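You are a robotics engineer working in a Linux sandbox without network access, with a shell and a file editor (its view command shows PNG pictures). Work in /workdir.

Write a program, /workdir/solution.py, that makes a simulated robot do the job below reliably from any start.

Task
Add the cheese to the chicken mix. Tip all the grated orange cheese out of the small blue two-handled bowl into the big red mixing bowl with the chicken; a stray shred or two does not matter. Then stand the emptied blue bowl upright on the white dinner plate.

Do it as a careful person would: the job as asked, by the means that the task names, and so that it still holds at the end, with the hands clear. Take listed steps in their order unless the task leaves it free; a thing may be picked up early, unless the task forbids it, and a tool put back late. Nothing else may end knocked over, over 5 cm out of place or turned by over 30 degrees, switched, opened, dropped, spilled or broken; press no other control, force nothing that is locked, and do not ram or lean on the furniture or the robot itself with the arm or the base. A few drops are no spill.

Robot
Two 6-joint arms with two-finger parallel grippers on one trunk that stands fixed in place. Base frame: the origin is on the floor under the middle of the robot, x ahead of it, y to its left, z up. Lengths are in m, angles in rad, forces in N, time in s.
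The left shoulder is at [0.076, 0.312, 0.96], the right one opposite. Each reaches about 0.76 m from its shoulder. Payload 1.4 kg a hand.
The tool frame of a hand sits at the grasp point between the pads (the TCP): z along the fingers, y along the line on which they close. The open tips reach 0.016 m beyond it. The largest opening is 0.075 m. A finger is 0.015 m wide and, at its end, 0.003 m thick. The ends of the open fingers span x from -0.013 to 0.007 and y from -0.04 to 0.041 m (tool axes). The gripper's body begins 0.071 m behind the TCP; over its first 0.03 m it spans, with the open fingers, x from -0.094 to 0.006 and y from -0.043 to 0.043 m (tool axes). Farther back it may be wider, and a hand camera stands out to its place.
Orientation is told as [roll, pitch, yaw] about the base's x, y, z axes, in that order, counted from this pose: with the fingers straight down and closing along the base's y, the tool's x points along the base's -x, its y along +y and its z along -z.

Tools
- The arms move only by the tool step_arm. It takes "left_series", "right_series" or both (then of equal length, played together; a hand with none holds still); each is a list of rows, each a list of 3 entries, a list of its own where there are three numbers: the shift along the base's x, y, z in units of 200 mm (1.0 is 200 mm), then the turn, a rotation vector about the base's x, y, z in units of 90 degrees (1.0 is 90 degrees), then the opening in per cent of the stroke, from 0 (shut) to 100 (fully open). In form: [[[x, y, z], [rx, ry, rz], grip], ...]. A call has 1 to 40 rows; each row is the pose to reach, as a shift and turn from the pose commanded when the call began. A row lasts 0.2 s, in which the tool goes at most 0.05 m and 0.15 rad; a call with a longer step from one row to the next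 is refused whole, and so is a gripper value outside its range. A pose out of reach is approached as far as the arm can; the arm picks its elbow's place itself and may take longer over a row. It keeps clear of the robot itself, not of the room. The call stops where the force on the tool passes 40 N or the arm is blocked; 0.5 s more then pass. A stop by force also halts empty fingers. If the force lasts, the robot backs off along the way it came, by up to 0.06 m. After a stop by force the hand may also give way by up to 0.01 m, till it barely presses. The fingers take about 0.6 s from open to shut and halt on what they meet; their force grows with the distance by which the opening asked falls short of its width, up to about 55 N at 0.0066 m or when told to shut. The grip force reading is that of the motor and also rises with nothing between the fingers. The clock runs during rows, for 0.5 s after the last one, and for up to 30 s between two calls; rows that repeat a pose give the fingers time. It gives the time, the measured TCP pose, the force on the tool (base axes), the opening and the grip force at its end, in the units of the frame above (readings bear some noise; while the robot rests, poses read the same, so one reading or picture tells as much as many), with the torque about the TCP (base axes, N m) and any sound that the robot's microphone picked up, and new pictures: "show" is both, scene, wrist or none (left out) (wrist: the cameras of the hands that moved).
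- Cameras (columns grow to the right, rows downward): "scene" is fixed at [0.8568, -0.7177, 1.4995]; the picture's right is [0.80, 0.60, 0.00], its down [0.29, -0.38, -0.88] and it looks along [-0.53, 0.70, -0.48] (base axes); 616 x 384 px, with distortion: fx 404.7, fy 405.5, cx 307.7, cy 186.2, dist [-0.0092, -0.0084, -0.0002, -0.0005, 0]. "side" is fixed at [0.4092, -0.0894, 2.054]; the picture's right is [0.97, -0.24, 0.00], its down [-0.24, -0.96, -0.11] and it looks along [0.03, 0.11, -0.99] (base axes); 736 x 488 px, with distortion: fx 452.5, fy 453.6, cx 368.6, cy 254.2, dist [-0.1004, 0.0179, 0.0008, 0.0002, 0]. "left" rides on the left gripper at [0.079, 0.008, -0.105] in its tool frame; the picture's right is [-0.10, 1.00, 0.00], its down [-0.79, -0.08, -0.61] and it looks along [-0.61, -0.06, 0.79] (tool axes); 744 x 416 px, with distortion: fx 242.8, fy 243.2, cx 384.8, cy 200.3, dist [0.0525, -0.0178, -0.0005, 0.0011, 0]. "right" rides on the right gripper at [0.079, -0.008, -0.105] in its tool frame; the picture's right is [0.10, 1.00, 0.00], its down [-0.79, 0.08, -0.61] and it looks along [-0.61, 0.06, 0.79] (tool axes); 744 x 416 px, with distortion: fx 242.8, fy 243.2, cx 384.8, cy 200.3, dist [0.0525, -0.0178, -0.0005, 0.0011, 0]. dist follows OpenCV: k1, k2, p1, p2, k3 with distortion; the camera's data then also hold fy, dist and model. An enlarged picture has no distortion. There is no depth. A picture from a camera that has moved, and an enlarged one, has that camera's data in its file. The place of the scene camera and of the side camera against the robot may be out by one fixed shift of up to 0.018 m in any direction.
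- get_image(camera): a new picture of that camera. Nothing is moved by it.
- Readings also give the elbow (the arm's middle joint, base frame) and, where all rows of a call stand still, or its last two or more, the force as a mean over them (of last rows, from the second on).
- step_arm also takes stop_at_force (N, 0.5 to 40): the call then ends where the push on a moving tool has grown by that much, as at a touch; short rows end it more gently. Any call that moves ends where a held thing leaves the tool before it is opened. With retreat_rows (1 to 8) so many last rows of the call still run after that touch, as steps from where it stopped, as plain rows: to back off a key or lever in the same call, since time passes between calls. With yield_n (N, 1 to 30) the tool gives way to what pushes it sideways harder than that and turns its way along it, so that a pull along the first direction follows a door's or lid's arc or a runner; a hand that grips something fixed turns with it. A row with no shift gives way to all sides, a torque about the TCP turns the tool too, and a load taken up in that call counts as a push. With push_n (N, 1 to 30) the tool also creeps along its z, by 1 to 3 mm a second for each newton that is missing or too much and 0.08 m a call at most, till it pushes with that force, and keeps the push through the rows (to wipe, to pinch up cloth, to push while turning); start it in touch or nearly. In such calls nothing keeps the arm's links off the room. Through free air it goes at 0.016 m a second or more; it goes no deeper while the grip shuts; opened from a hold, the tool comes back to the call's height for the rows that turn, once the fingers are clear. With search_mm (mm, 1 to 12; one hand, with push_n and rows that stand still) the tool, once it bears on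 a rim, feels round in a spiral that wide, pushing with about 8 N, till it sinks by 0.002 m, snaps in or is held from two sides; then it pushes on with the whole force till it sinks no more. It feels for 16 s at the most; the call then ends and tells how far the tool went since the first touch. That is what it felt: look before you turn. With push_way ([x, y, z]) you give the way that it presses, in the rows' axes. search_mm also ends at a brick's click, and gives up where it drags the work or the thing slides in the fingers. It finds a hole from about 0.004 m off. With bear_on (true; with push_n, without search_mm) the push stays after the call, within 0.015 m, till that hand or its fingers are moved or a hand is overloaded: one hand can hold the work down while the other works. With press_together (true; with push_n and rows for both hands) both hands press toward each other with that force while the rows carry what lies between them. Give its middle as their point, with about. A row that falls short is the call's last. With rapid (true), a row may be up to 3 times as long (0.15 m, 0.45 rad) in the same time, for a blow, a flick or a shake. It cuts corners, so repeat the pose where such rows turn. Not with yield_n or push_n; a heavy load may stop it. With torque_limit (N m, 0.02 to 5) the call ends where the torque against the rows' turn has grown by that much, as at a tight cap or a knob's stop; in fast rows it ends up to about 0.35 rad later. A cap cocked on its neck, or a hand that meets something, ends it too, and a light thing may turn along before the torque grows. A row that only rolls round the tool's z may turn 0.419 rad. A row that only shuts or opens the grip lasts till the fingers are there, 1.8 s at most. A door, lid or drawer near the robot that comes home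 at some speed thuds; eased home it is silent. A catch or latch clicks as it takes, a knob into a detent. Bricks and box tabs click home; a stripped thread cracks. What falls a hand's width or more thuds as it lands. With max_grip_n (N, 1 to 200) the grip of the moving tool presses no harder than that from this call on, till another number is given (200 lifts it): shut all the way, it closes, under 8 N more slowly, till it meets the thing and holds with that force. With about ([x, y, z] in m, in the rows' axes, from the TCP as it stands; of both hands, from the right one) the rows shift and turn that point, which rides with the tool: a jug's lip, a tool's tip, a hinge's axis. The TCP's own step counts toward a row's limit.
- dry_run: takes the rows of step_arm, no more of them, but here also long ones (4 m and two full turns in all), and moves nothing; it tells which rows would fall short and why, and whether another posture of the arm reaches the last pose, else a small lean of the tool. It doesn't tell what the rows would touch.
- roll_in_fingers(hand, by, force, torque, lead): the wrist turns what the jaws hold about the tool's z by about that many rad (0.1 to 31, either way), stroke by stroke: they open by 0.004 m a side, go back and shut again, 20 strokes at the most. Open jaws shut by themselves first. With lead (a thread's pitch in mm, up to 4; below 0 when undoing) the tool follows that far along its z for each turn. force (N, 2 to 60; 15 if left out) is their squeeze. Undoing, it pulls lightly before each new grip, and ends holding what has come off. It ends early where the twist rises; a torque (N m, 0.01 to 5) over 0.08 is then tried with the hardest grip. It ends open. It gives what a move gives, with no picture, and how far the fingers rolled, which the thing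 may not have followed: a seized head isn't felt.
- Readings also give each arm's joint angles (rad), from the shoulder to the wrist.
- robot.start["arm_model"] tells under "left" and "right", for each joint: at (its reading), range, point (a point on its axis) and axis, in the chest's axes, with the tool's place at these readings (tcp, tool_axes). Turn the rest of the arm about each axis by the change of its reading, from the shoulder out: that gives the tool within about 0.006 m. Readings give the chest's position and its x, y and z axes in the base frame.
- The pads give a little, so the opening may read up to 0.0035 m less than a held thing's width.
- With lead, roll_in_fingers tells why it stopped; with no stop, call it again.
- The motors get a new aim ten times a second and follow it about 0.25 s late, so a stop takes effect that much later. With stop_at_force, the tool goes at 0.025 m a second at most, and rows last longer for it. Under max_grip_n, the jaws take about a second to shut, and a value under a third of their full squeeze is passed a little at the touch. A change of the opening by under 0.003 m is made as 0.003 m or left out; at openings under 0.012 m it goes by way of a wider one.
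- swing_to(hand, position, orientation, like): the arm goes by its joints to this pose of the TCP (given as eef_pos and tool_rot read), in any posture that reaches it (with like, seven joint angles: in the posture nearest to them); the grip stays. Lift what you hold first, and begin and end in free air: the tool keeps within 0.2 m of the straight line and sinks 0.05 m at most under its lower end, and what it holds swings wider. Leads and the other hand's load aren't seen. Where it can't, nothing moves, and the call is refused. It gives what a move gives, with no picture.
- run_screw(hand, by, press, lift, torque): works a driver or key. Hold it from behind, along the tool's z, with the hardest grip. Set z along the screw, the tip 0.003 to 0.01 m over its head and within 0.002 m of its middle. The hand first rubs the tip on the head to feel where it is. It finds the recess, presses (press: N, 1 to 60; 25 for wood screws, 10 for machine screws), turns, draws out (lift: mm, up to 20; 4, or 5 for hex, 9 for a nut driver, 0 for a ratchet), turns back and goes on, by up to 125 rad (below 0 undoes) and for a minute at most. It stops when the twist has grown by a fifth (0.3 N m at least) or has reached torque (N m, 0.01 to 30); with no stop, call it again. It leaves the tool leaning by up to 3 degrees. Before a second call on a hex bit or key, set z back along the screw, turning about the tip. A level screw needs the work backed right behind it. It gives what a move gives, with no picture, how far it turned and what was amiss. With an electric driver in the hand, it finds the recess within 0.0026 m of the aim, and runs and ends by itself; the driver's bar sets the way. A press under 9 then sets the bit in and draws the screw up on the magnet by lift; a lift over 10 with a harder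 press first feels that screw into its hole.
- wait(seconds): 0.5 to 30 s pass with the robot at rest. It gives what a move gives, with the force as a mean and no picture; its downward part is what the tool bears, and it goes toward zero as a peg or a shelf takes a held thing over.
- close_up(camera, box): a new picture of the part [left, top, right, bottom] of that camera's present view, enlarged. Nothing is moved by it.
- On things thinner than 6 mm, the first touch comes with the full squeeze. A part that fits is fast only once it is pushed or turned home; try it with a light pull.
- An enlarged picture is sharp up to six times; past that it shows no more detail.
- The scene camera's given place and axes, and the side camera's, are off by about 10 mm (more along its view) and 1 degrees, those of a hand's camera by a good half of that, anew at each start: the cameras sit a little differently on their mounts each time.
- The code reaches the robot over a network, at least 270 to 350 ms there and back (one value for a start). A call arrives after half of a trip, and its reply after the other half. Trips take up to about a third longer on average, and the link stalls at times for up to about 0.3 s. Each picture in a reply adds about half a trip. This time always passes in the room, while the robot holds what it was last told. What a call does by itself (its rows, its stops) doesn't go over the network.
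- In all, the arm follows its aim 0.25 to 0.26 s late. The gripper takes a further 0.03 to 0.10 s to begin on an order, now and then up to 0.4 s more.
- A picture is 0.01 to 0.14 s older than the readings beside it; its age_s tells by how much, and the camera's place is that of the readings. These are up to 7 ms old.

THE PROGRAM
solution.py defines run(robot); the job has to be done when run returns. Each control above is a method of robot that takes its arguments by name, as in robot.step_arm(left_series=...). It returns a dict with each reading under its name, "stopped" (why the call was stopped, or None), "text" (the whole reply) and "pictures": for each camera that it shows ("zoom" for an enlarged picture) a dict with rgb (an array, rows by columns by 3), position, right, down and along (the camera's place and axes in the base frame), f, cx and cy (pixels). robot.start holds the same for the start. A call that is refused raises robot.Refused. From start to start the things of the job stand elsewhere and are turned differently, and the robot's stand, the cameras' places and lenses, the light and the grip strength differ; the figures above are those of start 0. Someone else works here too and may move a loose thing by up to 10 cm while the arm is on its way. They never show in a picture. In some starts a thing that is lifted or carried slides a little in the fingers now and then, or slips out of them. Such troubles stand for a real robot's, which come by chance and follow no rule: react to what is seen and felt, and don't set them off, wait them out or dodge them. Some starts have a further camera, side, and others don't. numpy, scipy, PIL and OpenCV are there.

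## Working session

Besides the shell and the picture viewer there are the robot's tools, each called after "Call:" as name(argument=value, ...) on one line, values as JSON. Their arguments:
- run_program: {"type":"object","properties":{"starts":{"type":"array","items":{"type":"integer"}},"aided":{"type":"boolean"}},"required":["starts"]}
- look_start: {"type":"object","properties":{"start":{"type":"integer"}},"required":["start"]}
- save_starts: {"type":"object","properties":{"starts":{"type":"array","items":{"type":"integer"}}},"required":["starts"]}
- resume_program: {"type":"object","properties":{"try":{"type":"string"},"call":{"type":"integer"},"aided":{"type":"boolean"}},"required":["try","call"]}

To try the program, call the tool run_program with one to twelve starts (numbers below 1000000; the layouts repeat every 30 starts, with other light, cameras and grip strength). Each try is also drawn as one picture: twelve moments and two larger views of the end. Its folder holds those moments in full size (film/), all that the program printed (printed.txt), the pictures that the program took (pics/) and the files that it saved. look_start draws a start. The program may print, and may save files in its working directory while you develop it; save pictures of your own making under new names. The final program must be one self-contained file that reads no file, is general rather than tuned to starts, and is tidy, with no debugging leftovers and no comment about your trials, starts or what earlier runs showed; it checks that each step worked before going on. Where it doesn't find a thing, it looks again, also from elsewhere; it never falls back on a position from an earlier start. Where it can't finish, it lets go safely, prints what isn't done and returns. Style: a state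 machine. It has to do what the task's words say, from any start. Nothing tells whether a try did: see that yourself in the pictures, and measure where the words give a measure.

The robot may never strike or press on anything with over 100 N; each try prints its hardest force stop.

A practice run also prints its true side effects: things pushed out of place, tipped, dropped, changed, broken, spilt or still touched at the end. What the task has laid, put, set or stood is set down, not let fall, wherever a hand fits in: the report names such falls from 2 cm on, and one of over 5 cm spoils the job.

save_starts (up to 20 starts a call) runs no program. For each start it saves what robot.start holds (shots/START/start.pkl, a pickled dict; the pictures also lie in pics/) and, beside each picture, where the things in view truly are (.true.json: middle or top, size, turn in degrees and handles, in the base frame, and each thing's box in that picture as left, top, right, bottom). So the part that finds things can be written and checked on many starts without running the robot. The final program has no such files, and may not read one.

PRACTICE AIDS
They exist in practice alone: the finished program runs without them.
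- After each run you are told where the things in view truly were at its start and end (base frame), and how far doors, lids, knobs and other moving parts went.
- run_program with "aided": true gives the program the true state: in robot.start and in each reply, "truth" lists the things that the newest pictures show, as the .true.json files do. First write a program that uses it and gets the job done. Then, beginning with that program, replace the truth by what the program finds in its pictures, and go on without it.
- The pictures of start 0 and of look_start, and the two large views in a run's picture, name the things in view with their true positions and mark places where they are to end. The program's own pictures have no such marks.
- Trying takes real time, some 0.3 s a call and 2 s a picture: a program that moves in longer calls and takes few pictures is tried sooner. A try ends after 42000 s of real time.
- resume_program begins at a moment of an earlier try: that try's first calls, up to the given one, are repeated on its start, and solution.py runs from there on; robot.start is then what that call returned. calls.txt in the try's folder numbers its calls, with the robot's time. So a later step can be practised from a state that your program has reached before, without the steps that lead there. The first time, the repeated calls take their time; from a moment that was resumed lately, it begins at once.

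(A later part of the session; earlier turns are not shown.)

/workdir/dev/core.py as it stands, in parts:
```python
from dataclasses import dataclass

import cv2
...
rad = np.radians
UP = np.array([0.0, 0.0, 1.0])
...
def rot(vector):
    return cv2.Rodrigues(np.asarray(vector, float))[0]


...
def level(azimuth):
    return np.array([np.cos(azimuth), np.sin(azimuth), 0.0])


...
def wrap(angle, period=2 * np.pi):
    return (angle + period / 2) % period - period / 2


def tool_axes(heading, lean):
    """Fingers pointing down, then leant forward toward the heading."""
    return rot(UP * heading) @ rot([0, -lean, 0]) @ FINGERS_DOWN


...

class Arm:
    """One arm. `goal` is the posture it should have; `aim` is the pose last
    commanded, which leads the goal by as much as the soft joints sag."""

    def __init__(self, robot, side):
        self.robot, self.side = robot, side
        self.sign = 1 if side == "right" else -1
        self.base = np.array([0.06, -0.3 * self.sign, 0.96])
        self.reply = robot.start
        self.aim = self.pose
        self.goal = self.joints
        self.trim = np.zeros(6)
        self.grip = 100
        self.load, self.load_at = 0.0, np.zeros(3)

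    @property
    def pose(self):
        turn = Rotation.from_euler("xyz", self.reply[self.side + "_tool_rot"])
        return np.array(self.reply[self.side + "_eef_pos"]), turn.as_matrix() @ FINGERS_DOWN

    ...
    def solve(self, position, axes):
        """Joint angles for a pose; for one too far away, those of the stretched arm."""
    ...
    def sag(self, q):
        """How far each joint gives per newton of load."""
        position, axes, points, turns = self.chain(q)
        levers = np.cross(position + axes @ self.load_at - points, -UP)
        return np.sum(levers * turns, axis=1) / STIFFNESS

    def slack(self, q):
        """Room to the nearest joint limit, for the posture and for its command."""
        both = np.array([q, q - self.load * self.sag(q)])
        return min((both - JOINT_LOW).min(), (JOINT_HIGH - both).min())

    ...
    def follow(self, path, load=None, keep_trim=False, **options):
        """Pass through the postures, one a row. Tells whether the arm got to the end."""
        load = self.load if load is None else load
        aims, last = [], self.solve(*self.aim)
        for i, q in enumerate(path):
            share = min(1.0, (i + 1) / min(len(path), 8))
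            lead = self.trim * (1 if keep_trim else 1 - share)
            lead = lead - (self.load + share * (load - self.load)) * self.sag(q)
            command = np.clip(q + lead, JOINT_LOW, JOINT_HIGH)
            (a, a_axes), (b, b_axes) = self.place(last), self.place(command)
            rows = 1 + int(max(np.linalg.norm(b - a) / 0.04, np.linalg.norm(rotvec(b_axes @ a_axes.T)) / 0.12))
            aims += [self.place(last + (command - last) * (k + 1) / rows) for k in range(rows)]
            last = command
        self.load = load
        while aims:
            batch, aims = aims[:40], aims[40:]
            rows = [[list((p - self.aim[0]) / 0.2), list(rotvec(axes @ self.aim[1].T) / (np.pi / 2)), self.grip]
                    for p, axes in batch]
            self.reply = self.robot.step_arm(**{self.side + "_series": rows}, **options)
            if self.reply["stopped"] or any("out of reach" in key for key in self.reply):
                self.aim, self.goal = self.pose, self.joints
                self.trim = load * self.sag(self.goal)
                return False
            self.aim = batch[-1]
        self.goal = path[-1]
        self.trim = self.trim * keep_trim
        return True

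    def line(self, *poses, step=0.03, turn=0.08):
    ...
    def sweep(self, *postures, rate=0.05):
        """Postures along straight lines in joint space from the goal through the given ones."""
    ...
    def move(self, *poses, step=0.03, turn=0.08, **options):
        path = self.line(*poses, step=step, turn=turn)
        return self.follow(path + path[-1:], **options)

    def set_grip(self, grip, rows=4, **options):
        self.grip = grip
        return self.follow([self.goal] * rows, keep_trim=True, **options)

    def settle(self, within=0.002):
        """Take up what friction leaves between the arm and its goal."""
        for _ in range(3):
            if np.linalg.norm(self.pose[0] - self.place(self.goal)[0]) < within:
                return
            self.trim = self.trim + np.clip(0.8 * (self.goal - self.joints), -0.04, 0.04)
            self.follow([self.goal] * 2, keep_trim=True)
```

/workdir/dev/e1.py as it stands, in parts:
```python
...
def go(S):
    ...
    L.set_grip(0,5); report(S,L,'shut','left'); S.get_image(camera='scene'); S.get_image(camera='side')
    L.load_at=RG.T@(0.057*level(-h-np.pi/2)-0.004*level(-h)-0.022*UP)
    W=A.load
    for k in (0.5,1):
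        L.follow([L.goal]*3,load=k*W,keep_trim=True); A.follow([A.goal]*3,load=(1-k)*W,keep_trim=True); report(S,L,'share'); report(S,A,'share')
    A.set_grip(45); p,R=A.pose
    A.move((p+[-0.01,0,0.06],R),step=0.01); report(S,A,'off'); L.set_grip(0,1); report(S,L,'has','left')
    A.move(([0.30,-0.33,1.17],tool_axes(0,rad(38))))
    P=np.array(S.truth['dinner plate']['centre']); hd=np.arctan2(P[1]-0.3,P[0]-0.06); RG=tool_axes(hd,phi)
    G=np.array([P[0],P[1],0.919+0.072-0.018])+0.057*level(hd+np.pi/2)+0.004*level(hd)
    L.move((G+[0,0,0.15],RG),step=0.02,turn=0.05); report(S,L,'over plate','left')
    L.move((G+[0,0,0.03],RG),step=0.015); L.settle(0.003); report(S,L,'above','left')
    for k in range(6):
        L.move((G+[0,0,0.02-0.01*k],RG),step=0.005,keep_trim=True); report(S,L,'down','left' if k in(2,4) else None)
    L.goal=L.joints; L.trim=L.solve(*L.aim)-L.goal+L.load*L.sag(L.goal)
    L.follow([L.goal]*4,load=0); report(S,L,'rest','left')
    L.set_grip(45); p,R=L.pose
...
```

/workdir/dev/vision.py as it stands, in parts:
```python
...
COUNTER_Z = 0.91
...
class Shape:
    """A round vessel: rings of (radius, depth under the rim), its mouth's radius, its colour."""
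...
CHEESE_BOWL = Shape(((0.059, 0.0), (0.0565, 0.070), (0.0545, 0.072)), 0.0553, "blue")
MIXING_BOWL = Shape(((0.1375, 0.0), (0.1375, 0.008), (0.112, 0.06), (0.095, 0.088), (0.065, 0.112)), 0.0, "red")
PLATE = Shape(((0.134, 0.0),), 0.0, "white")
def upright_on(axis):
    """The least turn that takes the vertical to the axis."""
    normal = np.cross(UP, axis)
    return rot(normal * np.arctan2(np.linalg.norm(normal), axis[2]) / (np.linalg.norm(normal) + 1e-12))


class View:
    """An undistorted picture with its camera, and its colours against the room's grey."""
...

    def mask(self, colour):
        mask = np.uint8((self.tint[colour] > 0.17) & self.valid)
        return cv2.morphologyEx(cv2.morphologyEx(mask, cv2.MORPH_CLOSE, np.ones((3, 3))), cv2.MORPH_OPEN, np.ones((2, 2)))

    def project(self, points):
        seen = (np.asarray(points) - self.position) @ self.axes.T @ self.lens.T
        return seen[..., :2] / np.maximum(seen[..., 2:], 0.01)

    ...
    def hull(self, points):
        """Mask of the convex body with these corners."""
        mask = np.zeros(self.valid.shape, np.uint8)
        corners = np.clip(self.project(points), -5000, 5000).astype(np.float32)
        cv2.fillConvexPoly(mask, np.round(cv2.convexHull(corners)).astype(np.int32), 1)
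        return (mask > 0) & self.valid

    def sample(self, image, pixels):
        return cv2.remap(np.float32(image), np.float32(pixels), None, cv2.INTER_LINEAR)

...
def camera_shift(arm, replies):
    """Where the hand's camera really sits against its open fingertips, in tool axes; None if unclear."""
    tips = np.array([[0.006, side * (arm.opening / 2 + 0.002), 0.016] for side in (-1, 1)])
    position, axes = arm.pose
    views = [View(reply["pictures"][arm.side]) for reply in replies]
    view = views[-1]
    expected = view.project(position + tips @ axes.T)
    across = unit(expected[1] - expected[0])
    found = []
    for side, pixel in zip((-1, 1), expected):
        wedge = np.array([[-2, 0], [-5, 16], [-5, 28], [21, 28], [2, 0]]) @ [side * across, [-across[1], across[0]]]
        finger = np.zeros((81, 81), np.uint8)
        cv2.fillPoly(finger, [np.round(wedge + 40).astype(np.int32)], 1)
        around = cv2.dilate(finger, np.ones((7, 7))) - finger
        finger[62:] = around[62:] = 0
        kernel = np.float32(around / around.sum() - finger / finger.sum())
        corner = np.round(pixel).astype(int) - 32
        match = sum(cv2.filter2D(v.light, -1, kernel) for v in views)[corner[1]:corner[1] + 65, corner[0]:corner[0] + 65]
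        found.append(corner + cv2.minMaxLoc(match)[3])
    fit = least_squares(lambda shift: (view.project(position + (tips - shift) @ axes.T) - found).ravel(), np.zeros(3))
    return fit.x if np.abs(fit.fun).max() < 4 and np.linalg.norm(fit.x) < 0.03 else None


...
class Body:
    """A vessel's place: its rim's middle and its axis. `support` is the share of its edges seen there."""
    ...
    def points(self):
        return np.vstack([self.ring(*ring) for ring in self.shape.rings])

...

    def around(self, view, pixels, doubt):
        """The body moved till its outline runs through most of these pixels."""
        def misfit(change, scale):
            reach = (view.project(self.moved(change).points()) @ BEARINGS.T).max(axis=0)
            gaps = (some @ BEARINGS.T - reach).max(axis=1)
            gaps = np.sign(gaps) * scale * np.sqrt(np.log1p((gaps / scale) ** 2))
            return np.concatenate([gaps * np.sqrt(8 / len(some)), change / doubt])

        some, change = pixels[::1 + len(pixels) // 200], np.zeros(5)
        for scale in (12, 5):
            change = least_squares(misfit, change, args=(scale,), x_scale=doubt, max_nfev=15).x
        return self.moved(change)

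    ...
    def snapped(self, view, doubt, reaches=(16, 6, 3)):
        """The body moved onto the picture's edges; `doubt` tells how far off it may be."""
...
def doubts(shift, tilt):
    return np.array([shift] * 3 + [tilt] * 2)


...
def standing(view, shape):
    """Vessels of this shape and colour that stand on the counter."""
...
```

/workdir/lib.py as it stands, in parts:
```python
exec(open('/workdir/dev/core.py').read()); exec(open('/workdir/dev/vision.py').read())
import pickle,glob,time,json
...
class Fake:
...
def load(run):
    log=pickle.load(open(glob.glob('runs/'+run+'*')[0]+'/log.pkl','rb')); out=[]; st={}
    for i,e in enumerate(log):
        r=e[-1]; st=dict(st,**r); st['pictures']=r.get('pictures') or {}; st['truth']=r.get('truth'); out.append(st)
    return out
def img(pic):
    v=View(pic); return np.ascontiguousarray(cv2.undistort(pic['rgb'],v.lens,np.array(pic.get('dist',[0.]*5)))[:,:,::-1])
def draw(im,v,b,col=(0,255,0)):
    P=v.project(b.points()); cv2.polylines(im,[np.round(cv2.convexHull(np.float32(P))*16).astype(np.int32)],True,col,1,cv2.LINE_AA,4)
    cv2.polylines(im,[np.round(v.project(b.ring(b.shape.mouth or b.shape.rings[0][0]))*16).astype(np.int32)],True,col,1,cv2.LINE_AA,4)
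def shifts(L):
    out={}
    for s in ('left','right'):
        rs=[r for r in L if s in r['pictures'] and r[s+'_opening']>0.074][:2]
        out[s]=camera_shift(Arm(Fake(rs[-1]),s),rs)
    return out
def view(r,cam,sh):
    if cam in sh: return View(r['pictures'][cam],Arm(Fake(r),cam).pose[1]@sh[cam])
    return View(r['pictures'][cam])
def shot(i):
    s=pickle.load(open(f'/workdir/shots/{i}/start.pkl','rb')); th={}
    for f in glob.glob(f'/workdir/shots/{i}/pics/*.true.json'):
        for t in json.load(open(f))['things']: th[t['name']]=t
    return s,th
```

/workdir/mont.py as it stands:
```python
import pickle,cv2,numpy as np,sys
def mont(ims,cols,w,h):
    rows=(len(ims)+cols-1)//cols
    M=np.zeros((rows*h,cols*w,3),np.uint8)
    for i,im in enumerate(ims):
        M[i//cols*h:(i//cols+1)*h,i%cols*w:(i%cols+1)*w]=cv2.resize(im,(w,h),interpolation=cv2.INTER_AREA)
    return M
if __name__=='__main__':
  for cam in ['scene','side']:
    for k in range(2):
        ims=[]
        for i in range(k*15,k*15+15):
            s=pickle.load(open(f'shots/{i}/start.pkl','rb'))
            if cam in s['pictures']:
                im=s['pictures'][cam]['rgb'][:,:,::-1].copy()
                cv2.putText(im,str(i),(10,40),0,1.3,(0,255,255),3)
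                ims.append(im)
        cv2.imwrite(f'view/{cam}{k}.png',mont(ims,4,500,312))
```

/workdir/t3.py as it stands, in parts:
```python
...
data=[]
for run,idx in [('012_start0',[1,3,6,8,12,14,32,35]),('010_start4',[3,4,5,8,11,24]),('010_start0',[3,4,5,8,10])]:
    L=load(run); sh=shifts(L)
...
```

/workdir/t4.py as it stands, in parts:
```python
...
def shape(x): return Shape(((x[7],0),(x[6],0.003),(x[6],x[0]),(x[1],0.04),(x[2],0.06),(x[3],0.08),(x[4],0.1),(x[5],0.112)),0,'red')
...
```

View /workdir/view/a.png

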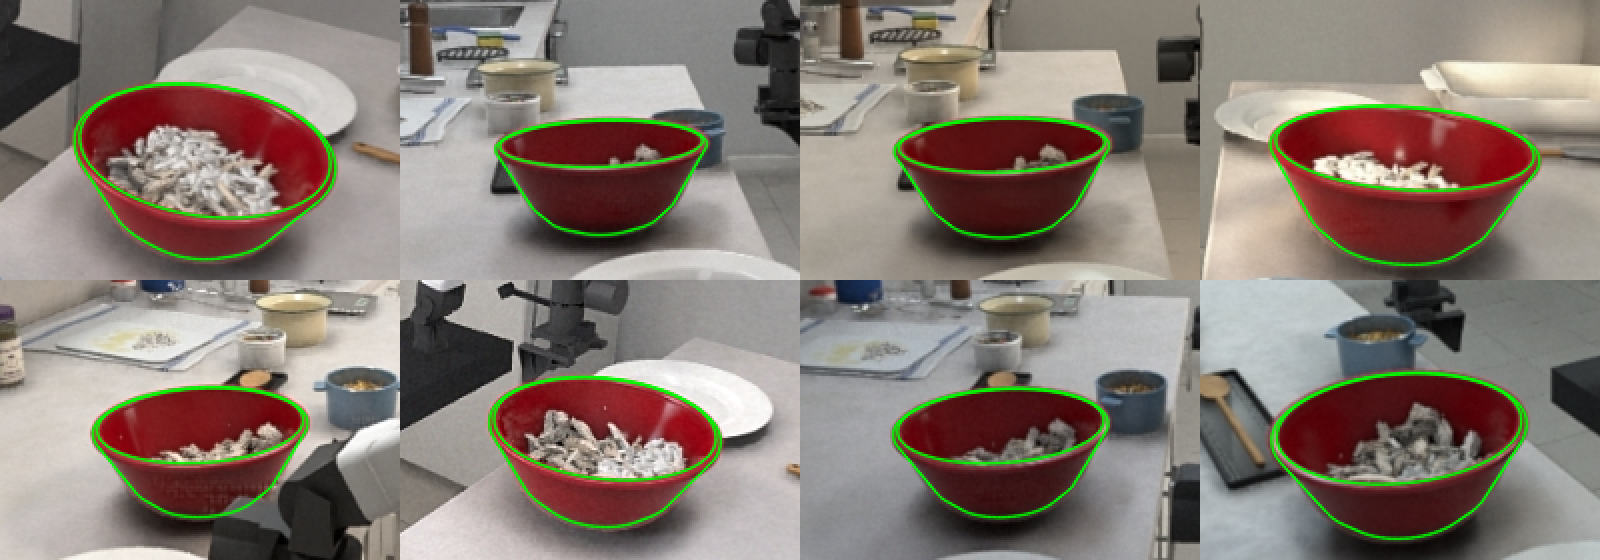

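```bash
cd /workdir; python - <<'EOF'
s=open('dev/vision.py').read()
import re
s=re.sub(r'MIXING_BOWL = .*','MIXING_BOWL = Shape(((0.132, 0.0), (0.1365, 0.004), (0.103, 0.06), (0.093, 0.08), (0.072, 0.1), (0.045, 0.112)), 0.0, "red")',s)
s=re.sub(r'PLATE = .*','PLATE = Shape(((0.134, 0.0), (0.134, 0.003), (0.07, 0.025)), 0.0, "white")',s)
s+='''

def plates(view):
    """Plates on the counter: rings of edges in a top view, white within."""
    cell, rim = 0.004, COUNTER_Z + PLATE.height
    grid = np.stack(np.meshgrid(np.arange(0.15, 1.0, cell), np.arange(-0.5, 0.85, cell), [rim]), axis=-1)[:, :, 0]
    pixels = view.project(grid)
    seen = cv2.erode(view.sample(view.valid, pixels), np.ones((5, 5))) > 0.99
    light = cv2.GaussianBlur(view.sample(view.light, pixels), (0, 0), 0.7)
    edge = (cv2.Sobel(light, -1, 1, 0) + 1j * cv2.Sobel(light, -1, 0, 1)) / 8
    edge = seen * edge**2 / (np.abs(edge) ** 2 + 0.012**2)
    white = np.float32(seen & (light > -0.35) & (view.sample(sum(view.tint.values()), pixels) < 0.2))
    span = np.arange(-42, 43) * cell
    offset = span + 1j * span[:, None]
    disc = np.float32(np.abs(offset) < 0.11)
    whiteness = cv2.filter2D(white, -1, disc) / (cv2.filter2D(np.float32(seen), -1, disc) + 0.1 * disc.sum())
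    votes = []
    for radius in np.arange(0.118, 0.155, 0.008):
        ring = np.exp(-0.5 * ((np.abs(offset) - radius) / 0.005) ** 2 + 2j * np.angle(offset))
        ring /= np.abs(ring).sum()
        votes.append(sum(cv2.filter2D(np.float32(part(edge)), -1, np.float32(part(ring))) for part in (np.real, np.imag)))
    votes, found = np.max(votes, axis=0) * (whiteness > 0.5), []
    for _ in range(3):
        best = grid[np.unravel_index(votes.argmax(), votes.shape)]
        if votes.max() > 0.08:
            found.append(Body(PLATE, best, UP).snapped(view, doubts(0.025, 0.05)))
        votes[np.linalg.norm(grid - best, axis=2) < 0.05] = 0
    return found
'''
open('dev/vision.py','w').write(s)
EOF
cat > t5.py <<'EOF'
from lib import *
ims=[]
def test(name,v,pic,c):
    t0=time.time(); F=sorted(plates(v),key=lambda b:-b.support); im=img(pic)
    print(name,[(tuple(np.round((b.centre-c)*1000).astype(int).tolist()),round(b.support,2)) for b in F], np.degrees(F[0].axis[:2]).round(1) if F else '','%.1fs'%(time.time()-t0))
    for b in F[:1]: draw(im,v,b)
    cv2.putText(im,name,(5,30),0,0.8,(0,255,255),2)
    if 'left' in name or not F or np.linalg.norm(F[0].centre-c)>0.06: ims.append(im)
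for run in ['012_start0','010_start4','007_start5','007_start15']:
    L=load(run); sh=shifts(L); T={}
    for r in L[:4]: T.update({t['name']:t for t in r['truth'] or []})
    for i,r in enumerate(L[:4]):
        if i and 'left' in r['pictures']: test(run+'left',view(r,'left',sh),r['pictures']['left'],np.array(T['dinner plate']['centre'])+0.013*UP)
for i in range(0,40,2):
    s,T=shot(i)
    for cam in ('scene','side'):
        if 'dinner plate' in T: test(f'{i}{cam}',View(s['pictures'][cam]),s['pictures'][cam],np.array(T['dinner plate']['centre'])+0.013*UP)
cv2.imwrite('view/a.png',mont(ims[:12],3,600,350))
EOF
python t5.py
```

```text
012_start0left [((-4, 4, -4), 0.96), ((307, -752, 1), 0.72), ((214, 156, 18), 0.5)] [ 1.1 -2.6] 0.2s
010_start4left [((5, 7, 9), 0.96), ((-5, 11, 13), 0.76), ((262, 175, 2), 0.56)] [-0.7  0.7] 0.2s
0scene [((16, -193, 17), 0.76), ((20, -18, 17), 0.68), ((27, -309, 17), 0.49)] [ 1.  -5.7] 0.3s
0side [((3, -7, 12), 0.98), ((52, -308, 109), 0.97), ((283, 171, -5), 0.44)] [-1.  -0.2] 0.3s
2scene [((-6, -2, 0), 0.96), ((-4, 42, 8), 0.82), ((-3, 51, 12), 0.81)] [-0.1 -0.1] 0.2s
2side [((-19, 4, 16), 0.97), ((87, -291, 33), 0.88), ((78, -305, 41), 0.63)] [ 0.4 -0.6] 0.3s
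4scene [((-9, -2, -15), 0.95), ((-13, 56, 3), 0.79), ((3, 42, 14), 0.61)] [-0.3 -0.7] 0.3s
4side [((-8, -11, 10), 0.97), ((70, -339, 60), 0.89), ((65, -348, 18), 0.59)] [ 0.2 -0.2] 0.4s
6scene [((286, 139, 4), 0.64), ((-400, 316, 2), 0.43), ((-167, -321, 10), 0.39)] [-0.4  3.4] 0.4s
6side [((-1, 18, 7), 0.93), ((-1, 18, 7), 0.92), ((-22, 73, -9), 0.34)] [ 0.4 -0.6] 0.5s
8scene [((18, 34, 3), 0.92), ((-6, 57, 15), 0.76), ((-348, -300, 4), 0.29)] [ 0.3 -0.9] 0.2s
8side [((30, 6, 6), 0.95), ((76, -286, 59), 0.83), ((76, -284, 55), 0.83)] [-0.8  0.3] 0.2s
10scene [((6, -62, 1), 0.74), ((-410, 76, -9), 0.63), ((317, 131, 7), 0.63)] [-1.1 -0.1] 0.2s
10side [((15, -10, 11), 0.92), ((15, -10, 12), 0.92), ((340, 117, -20), 0.34)] [0.2 0.2] 0.2s
12scene [((31, 18, 20), 0.96), ((31, 18, 20), 0.96), ((19, 39, 27), 0.86)] [-0.  -0.2] 0.2s
12side [((17, -8, 12), 0.98), ((17, -8, 11), 0.97), ((37, -298, 4), 0.47)] [-0.5 -0.5] 0.2s
14scene [((-13, 17, -5), 0.92), ((497, -730, 6), 0.68), ((160, -172, 26), 0.32)] [-0.1 -1.3] 0.2s
14side [((-16, 19, 13), 0.98), ((48, -291, 31), 0.85), ((45, -306, -13), 0.6)] [-0.8 -0.5] 0.2s
16scene [((12, -46, 7), 0.61), ((332, 187, 5), 0.57), ((52, -628, 11), 0.41)] [1.6 0.1] 0.2s
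16side [((130, -333, 30), 0.93), ((13, 7, 8), 0.87), ((80, -346, -11), 0.45)] [-2.3  0.1] 0.2s
18scene [((37, -17, 14), 0.97), ((37, -17, 14), 0.97), ((23, 1, 23), 0.84)] [-0.8  1.3] 0.2s
18side [((14, -3, -2), 0.98), ((287, 151, 6), 0.39), ((-14, -547, 2), 0.32)] [-0.4 -0.1] 0.4s
20scene [((-8, -6, 5), 0.88), ((36, 23, 31), 0.72), ((-52, -824, 12), 0.57)] [-0.  -0.2] 0.2s
20side [((95, -368, 94), 0.97), ((95, -368, 94), 0.96), ((-11, 4, 4), 0.93)] [ 0.8 -1.7] 0.3s
22scene [((8, -16, 9), 0.94), ((8, -16, 9), 0.93), ((-217, -678, 11), 0.53)] [-0.6 -0.3] 0.3s
22side [((-8, -12, 6), 0.98), ((68, -313, 26), 0.89), ((67, -313, 26), 0.88)] [0.1 0.5] 0.4s
24scene [((13, 18, 24), 0.95), ((13, 18, 23), 0.94), ((52, -831, 0), 0.33)] [-0.5  0.1] 0.3s
24side [((26, -6, -3), 0.9), ((139, -380, 16), 0.77), ((68, -362, 7), 0.48)] [-0.4  0.8] 0.2s
26scene [((-15, -5, -7), 0.95), ((3, 39, 5), 0.8), ((3, 39, 4), 0.78)] [-0.9 -0.4] 0.2s
26side [((-14, -26, 8), 0.94), ((56, -368, 43), 0.88), ((9, 1, -34), 0.3)] [-0.8  1.9] 0.2s
28scene [((13, -18, 2), 0.94), ((51, 28, 24), 0.73), ((-242, -645, 6), 0.51)] [-0.7 -0.8] 0.2s
28side [((17, 9, 14), 0.98), ((155, -327, 30), 0.92), ((155, -327, 30), 0.92)] [ 0. -0.] 0.2s
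30scene [((7, 2, -3), 0.87), ((-344, -428, -8), 0.43), ((-345, -283, -6), 0.39)] [ 0.2 -1. ] 0.2s
30side [((-6, -9, 21), 0.97), ((50, -306, 44), 0.93), ((14, -303, -19), 0.46)] [-0.4 -0.3] 0.3s
32scene [((27, 1, 8), 0.96), ((29, 49, 20), 0.83), ((29, 53, 22), 0.82)] [-0.7  0.4] 0.2s
32side [((1, 12, 8), 0.96), ((97, -312, 26), 0.89), ((97, -312, 26), 0.89)] [0.1 0.7] 0.3s
34scene [((-3, -26, -1), 0.79), ((333, 204, 7), 0.63), ((3, -689, 14), 0.37)] [-0.5  1.2] 0.2s
34side [((25, -1, 16), 0.96), ((102, -329, 62), 0.88), ((77, -310, -16), 0.45)] [ 0.6 -0.2] 0.3s
36scene [((-11, -11, 0), 0.94), ((-12, 16, 7), 0.81), ((-11, 15, 6), 0.8)] [-0.8  0.7] 0.2s
36side [((-17, -9, 1), 0.97), ((72, -385, 22), 0.9), ((36, -367, -23), 0.48)] [0.7 0.6] 0.2s
38scene [((5, 14, -12), 0.96), ((5, 15, -11), 0.95), ((5, 57, 5), 0.86)] [ 0.7 -0.6] 0.2s
38side [((1, -1, 15), 0.97), ((1, -1, 14), 0.97), ((0, -581, 2), 0.3)] [-0.6  0.4] 0.2s
```

View /workdir/view/a.png

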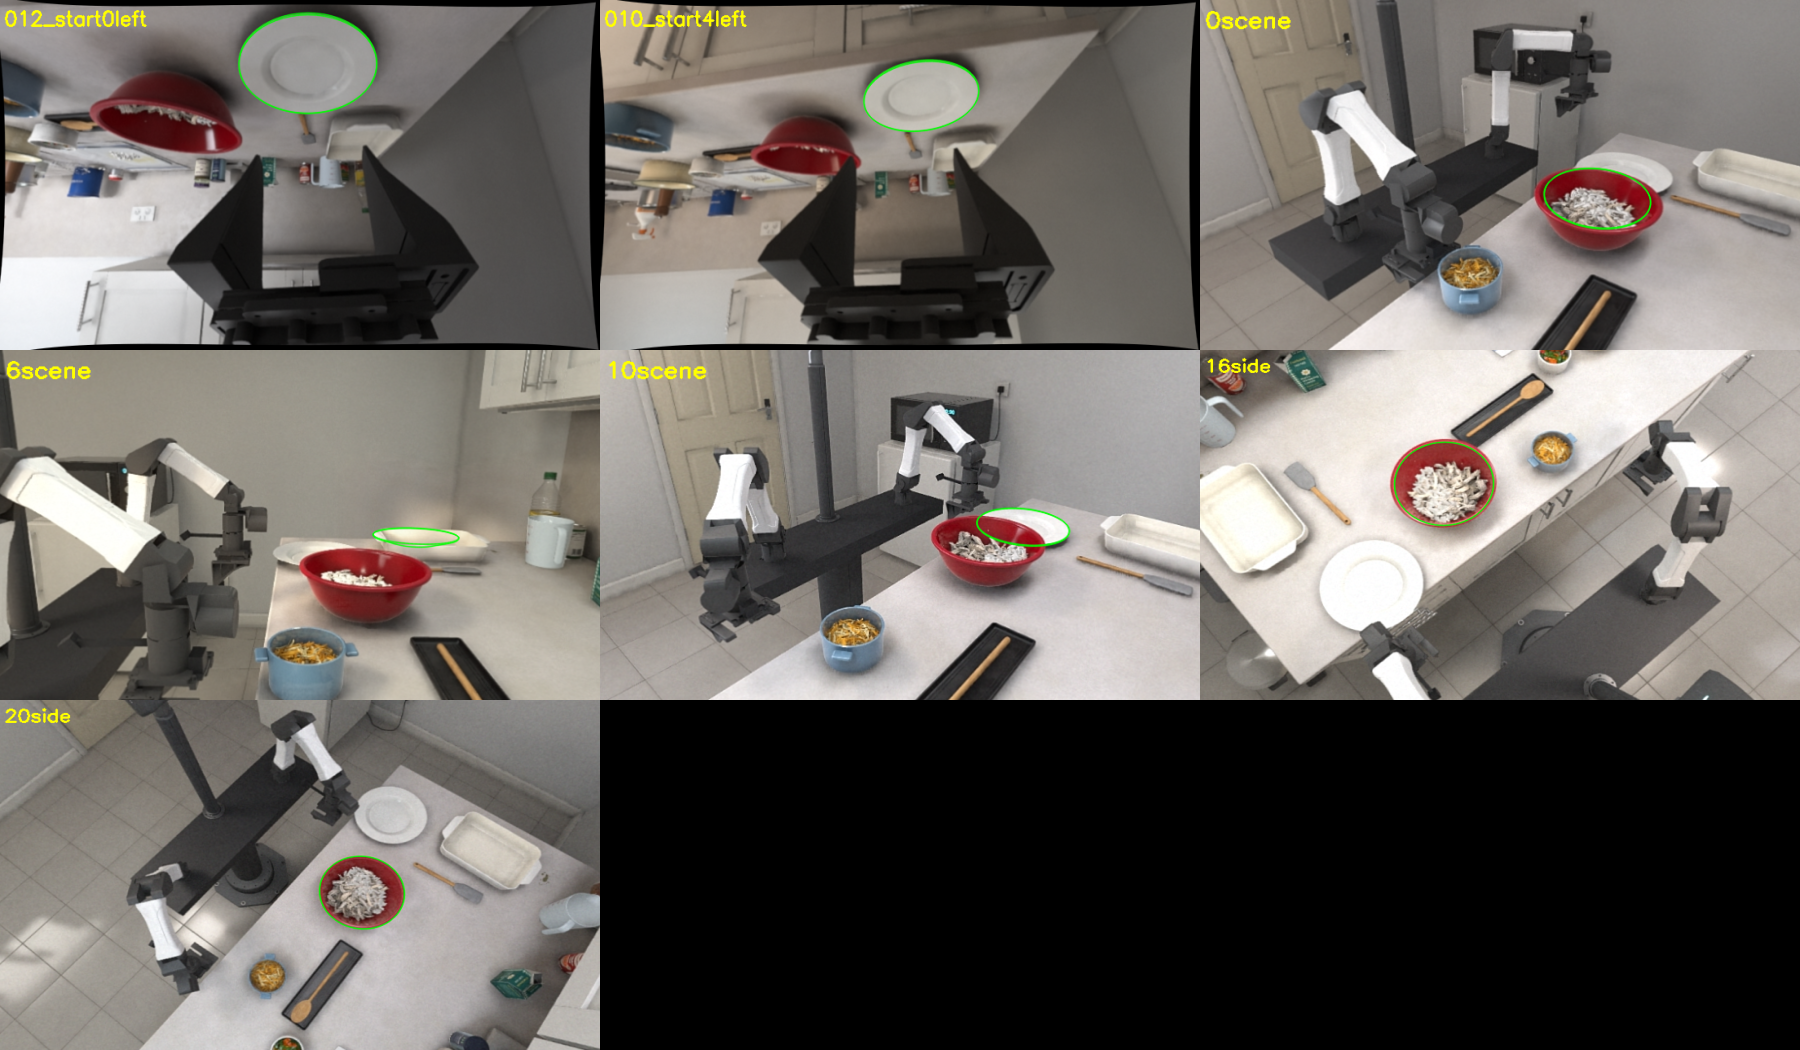

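```bash
cd /workdir; python - <<'EOF'
s=open('dev/core.py').read()
s=s.replace("from dataclasses import dataclass\n","import copy\nfrom collections import Counter\nfrom dataclasses import dataclass\n")
s=s.replace('''class Arm:
''','''class Upset(Exception):
    """A step did not go as it should."""


class Arm:
''')
s=s.replace('''        self.load, self.load_at = 0.0, np.zeros(3)
''','''        self.load, self.load_at = 0.0, np.zeros(3)
        self.camera_shift = np.zeros(3)
        self.held = None
''')
s=s.replace('''        """Pass through the postures, one a row. Tells whether the arm got to the end."""''','''        """Pass through the postures, one a row, while the load allowed for changes to `load`."""''')
s=s.replace('''                self.trim = load * self.sag(self.goal)
                return False
''','''                self.trim = load * self.sag(self.goal)
                raise Upset(f"the {self.side} arm stopped: {self.reply['stopped'] or 'out of reach'}")
''')
s=s.replace('''        self.trim = self.trim * keep_trim
        return True
''','''        self.trim = self.trim * keep_trim
''')
s=s.replace("        return self.follow(path + path[-1:], **options)","        self.follow(path + path[-1:], **options)")
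s=s.replace('''    def set_grip(self, grip, rows=4, **options):
        self.grip = grip
        return self.follow([self.goal] * rows, keep_trim=True, **options)
''','''    def swing(self, *poses, rate=0.06):
        path = self.sweep(*(self.solve(*pose) for pose in poses), rate=rate)
        self.follow(path + path[-1:])

    def stay(self, rows=1, **options):
        self.follow([self.goal] * rows, keep_trim=True, **options)

    def set_grip(self, grip):
        self.grip = grip
        self.stay(4)

    def look(self):
        self.stay(show="wrist")
        return View(self.reply["pictures"][self.side], self.pose[1] @ self.camera_shift)
''')
s=s.replace("self.follow([self.goal] * 2, keep_trim=True)","self.stay(2)")
open('dev/core.py','w').write(s)

s=open('dev/vision.py').read()
s=s.replace('''    def mask(self, colour):''','''    def within(self, origin, axes):
        """The same view, told in another frame."""
        view = copy.copy(self)
        view.position, view.axes = (self.position - origin) @ axes, self.axes @ axes
        return view

    def hide(self, points):
        """Leave out what the convex body with these corners covers."""
        self.valid = self.valid & (cv2.dilate(np.uint8(self.hull(points)), np.ones((7, 7))) == 0)

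    def mask(self, colour):''')
s=s.replace('''    def around(self, view''','''    def handles(self, azimuth):
        """The corners of the cheese bowl's two handles, if they point along this azimuth."""
        box = np.array([[x, y, z] for x in (0.059, 0.076) for y in (-0.016, 0.016) for z in (-0.009, -0.019)])
        return [self.centre + box @ (upright_on(self.axis) @ rot(UP * a)).T for a in (azimuth, azimuth + np.pi)]

    def levelled(self, pivot, foot):
        """The place on the counter, once the camera's tilt about the pivot is taken out."""
        arm, rim = self.centre - pivot, foot + self.shape.height
        rows = np.array([[0, 1, 0.0], [-1, 0, 0], [arm[1], -arm[0], 0], [1, 0, 0], [0, 1, 0]])
        misses = np.array([-self.axis[0], -self.axis[1], rim - self.centre[2], 0, 0])
        weights = 1 / np.array([0.03, 0.03, 0.008, 0.06, 0.06])
        turn = np.linalg.lstsq(rows * weights[:, None], misses * weights, rcond=None)[0]
        return Body(self.shape, np.append((pivot + rot(turn) @ arm)[:2], rim), UP, self.support)

    def around(self, view''')
s=s.replace('''            found.append(Body(PLATE, best, UP).snapped(view, doubts(0.025, 0.05)))
''','''            plate = Body(PLATE, best, UP).snapped(view, doubts(0.025, 0.05))
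            brim = view.hull(plate.ring(0.125)) & ~view.hull(plate.ring(0.095))
            if brim.any() and np.mean(sum(view.tint.values())[brim] > 0.2) < 0.25:
                found.append(plate)
''')
s+='''

HANDLE_AZIMUTHS = rad(np.arange(0, 180, 5))


def handle_votes(view, bowl):
    """For each azimuth: how blue the picture is where the handles would stand out."""
    free = cv2.dilate(np.uint8(view.hull(bowl.points())), np.ones((3, 3))) == 0
    blueness = (np.minimum(view.tint["blue"], 0.26) - 0.13) * free
    scale = np.sum((bowl.centre - view.position) ** 2)
    return np.array([scale * sum(blueness[view.hull(box)].sum() for box in bowl.handles(a)) for a in HANDLE_AZIMUTHS])


def sighting(view, shape, pivot):
    """The best vessel of this shape that stands upright within the arms' range, or None."""
    found = plates(view) if shape is PLATE else standing(view, shape)
    found = [body for body in found
             if body.support > (0.7 if shape is PLATE else 0.45) and body.axis[2] > 0.96
             and abs(body.centre[2] - COUNTER_Z - shape.height) < 0.02 + 0.13 * np.linalg.norm(body.centre - pivot)
             and 0.25 < body.centre[0] < 0.88 and abs(body.centre[1]) < 0.7]
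    return max(found, key=lambda body: body.support, default=None)
'''
open('dev/vision.py','w').write(s)
EOF
cat > t6.py <<'EOF'
from lib import *
for run in ['012_start0','010_start4','007_start5','007_start15']:
    L=load(run); sh=shifts(L); T={}
    for r in L[:4]: T.update({t['name']:t for t in r['truth'] or []})
    for i,r in enumerate(L[:4]):
        for cam in r['pictures']:
            if cam=='zoom' or (i==0 and cam in sh) or (i>0 and cam not in sh): continue
            v=view(r,cam,sh); piv=Arm(Fake(r),cam).pose[0] if cam in sh else v.position; out=[]
            for n,S in [('cheese bowl',CHEESE_BOWL),('mixing bowl',MIXING_BOWL),('dinner plate',PLATE)]:
                b=sighting(v,S,piv); c=np.array(T[n]['centre'])+S.height/2*UP
                if b is None: out.append('   -   '); continue
                o=f'{n[:3]} {np.round((b.centre-c)*1000)} {np.round((b.levelled(piv,COUNTER_Z).centre-c)[:2]*1000)} {b.support:.2f}'
                if S is CHEESE_BOWL: hv=handle_votes(v,b); o+=' yaw err %d (%.1f)'%(np.degrees(wrap(HANDLE_AZIMUTHS[hv.argmax()]-rad(T[n]['yaw']+90),np.pi)),hv.max())
                out.append(o)
            print(run,i,cam,' | '.join(out))
EOF
python t6.py
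cat > an4.py <<'EOF'
from lib import *
s,_=shot(0); A=Arm(Fake(s),'right'); A.load=4.5; A.load_at=np.array([0.017,0.057,0.015])
def q_of(th,lam,psi,phi,d,zl):
    u=level(np.pi/2+rad(lam)); M=rot(UP*(0.5+rad(psi)))@rot(np.cross(UP,u)*rad(th))
    p=np.array([0.06,-0.3,zl])+d*level(0.5)+M@(np.array([0.008,-0.0565,-0.02])-0.057*u); return A.solve(p,M@tool_axes(0,rad(phi)))
for phi in (32,42,50):
  for d in (0.48,0.6,0.72):
    o=[]
    for th in (120,130,140):
        best=max((A.slack(q_of(th,l,p,phi,d,1.09)),l,p) for l in range(-40,41,5) for p in range(0,111,5))
        o.append('%d: %.2f lam %d psi %d'%(th,*best))
    print(phi,d,o)
EOF
python an4.py
```

```text
012_start0 0 scene che [  7. -12.   2.] [  9. -16.] 0.81 yaw err 36 (-0.0) | mix [ 17. -20.  12.] [ 15. -27.] 0.90 |    -   
012_start0 0 side    -    | mix [ 4. -6. 10.] [  8. -21.] 0.98 | din [ 3. -7. 12.] [-17. -25.] 0.98
012_start0 1 right che [  5.   6. -12.] [8. 3.] 0.78 yaw err 1 (5.0) | mix [-2.  3. -3.] [1. 1.] 0.89 |    -   
012_start0 2 left che [ -9. -15. -38.] [  2. -23.] 0.82 yaw err -43 (0.0) | mix [ -9.  -3. -23.] [ -6. -11.] 0.83 | din [-4.  4. -4.] [ 0. -5.] 0.96
012_start0 3 right che [ 3.  4. -6.] [4. 2.] 0.78 yaw err 1 (6.6) | mix [-0.  0. -2.] [1. 0.] 0.87 |    -   
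010_start4 0 scene che [ 2. 70. -5.] [ 8. 68.] 0.74 yaw err -47 (0.0) | mix [ -6. -24. -29.] [ -4. -32.] 0.88 | din [ -9.  -2. -14.] [-11.  -9.] 0.95
010_start4 0 side    -    | mix [ -9. -10.   4.] [-7. 19.] 0.94 | din [ -8. -11.  10.] [  1. -16.] 0.97
010_start4 1 right che [ 23. -12.  -1.] [20.  1.] 0.82 yaw err 3 (4.2) | mix [ -3.   0. -21.] [-5. 12.] 0.89 | din [ -85. -118.   -4.] [ -99. -109.] 0.77
010_start4 2 left che [ 52. -35.  -1.] [ 50. -35.] 0.90 yaw err -12 (0.0) | mix [21.  5.  8.] [20.  6.] 0.81 | din [ 5.  7. 10.] [-0.  9.] 0.96
010_start4 3 right che [ 6. -5.  2.] [5. 0.] 0.72 yaw err -1 (5.6) |    -    |    -   
007_start5 0 scene    -    | mix [-14.  -2.  18.] [-15.   5.] 0.89 | din [-14.  -1.  18.] [-12.  11.] 0.92
007_start5 0 side    -    | mix [-7.  0. 17.] [-20.  -3.] 0.98 | din [-7. -1. 23.] [ -8. -41.] 0.98
007_start5 1 right che [  3.   9. -56.] [33.  6.] 0.79 yaw err -4 (5.2) | mix [ -8.   6. -31.] [9. 5.] 0.89 | din [308. 127.  11.] [305. 127.] 0.73
007_start5 2 right che [ 10.  13. -33.] [24.  8.] 0.85 yaw err 0 (3.5) |    -    |    -   
007_start5 3 right    -    |    -    |    -   
007_start15 0 scene    -    | mix [17. 20. -2.] [18. 17.] 0.90 | din [13. 27.  6.] [15. 31.] 0.96
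007_start15 0 side    -    | mix [-0. 14. -4.] [22. -2.] 0.97 | din [ 1. 14.  2.] [4. 9.] 0.98
007_start15 1 right che [  7.  14. -55.] [32.  8.] 0.88 yaw err -1 (4.1) | mix [-13.  12. -27.] [ 2. 10.] 0.91 | din [-30.  -7.   1.] [-15. -12.] 0.80
007_start15 2 right    -    |    -    |    -   
007_start15 3 right    -    |    -    |    -   
32 0.48 ['120: 0.20 lam -10 psi 95', '130: -0.02 lam -20 psi 105', '140: -0.26 lam -30 psi 20']
32 0.6 ['120: 0.26 lam -10 psi 100', '130: 0.05 lam -20 psi 110', '140: -0.14 lam -25 psi 110']
32 0.72 ['120: 0.45 lam -5 psi 105', '130: 0.26 lam -10 psi 100', '140: 0.11 lam 30 psi 10']
42 0.48 ['120: 0.24 lam -15 psi 110', '130: 0.06 lam -20 psi 110', '140: -0.15 lam -25 psi 110']
42 0.6 ['120: 0.27 lam -10 psi 105', '130: 0.10 lam -10 psi 90', '140: -0.07 lam -20 psi 105']
42 0.72 ['120: 0.47 lam -5 psi 100', '130: 0.31 lam -10 psi 105', '140: 0.15 lam -15 psi 105']
50 0.48 ['120: 0.24 lam -5 psi 85', '130: 0.10 lam -15 psi 100', '140: -0.09 lam -15 psi 90']
50 0.6 ['120: 0.32 lam -10 psi 105', '130: 0.15 lam -15 psi 105', '140: -0.01 lam -20 psi 110']
50 0.72 ['120: 0.47 lam 5 psi 75', '130: 0.39 lam -10 psi 105', '140: 0.20 lam -15 psi 110']
```

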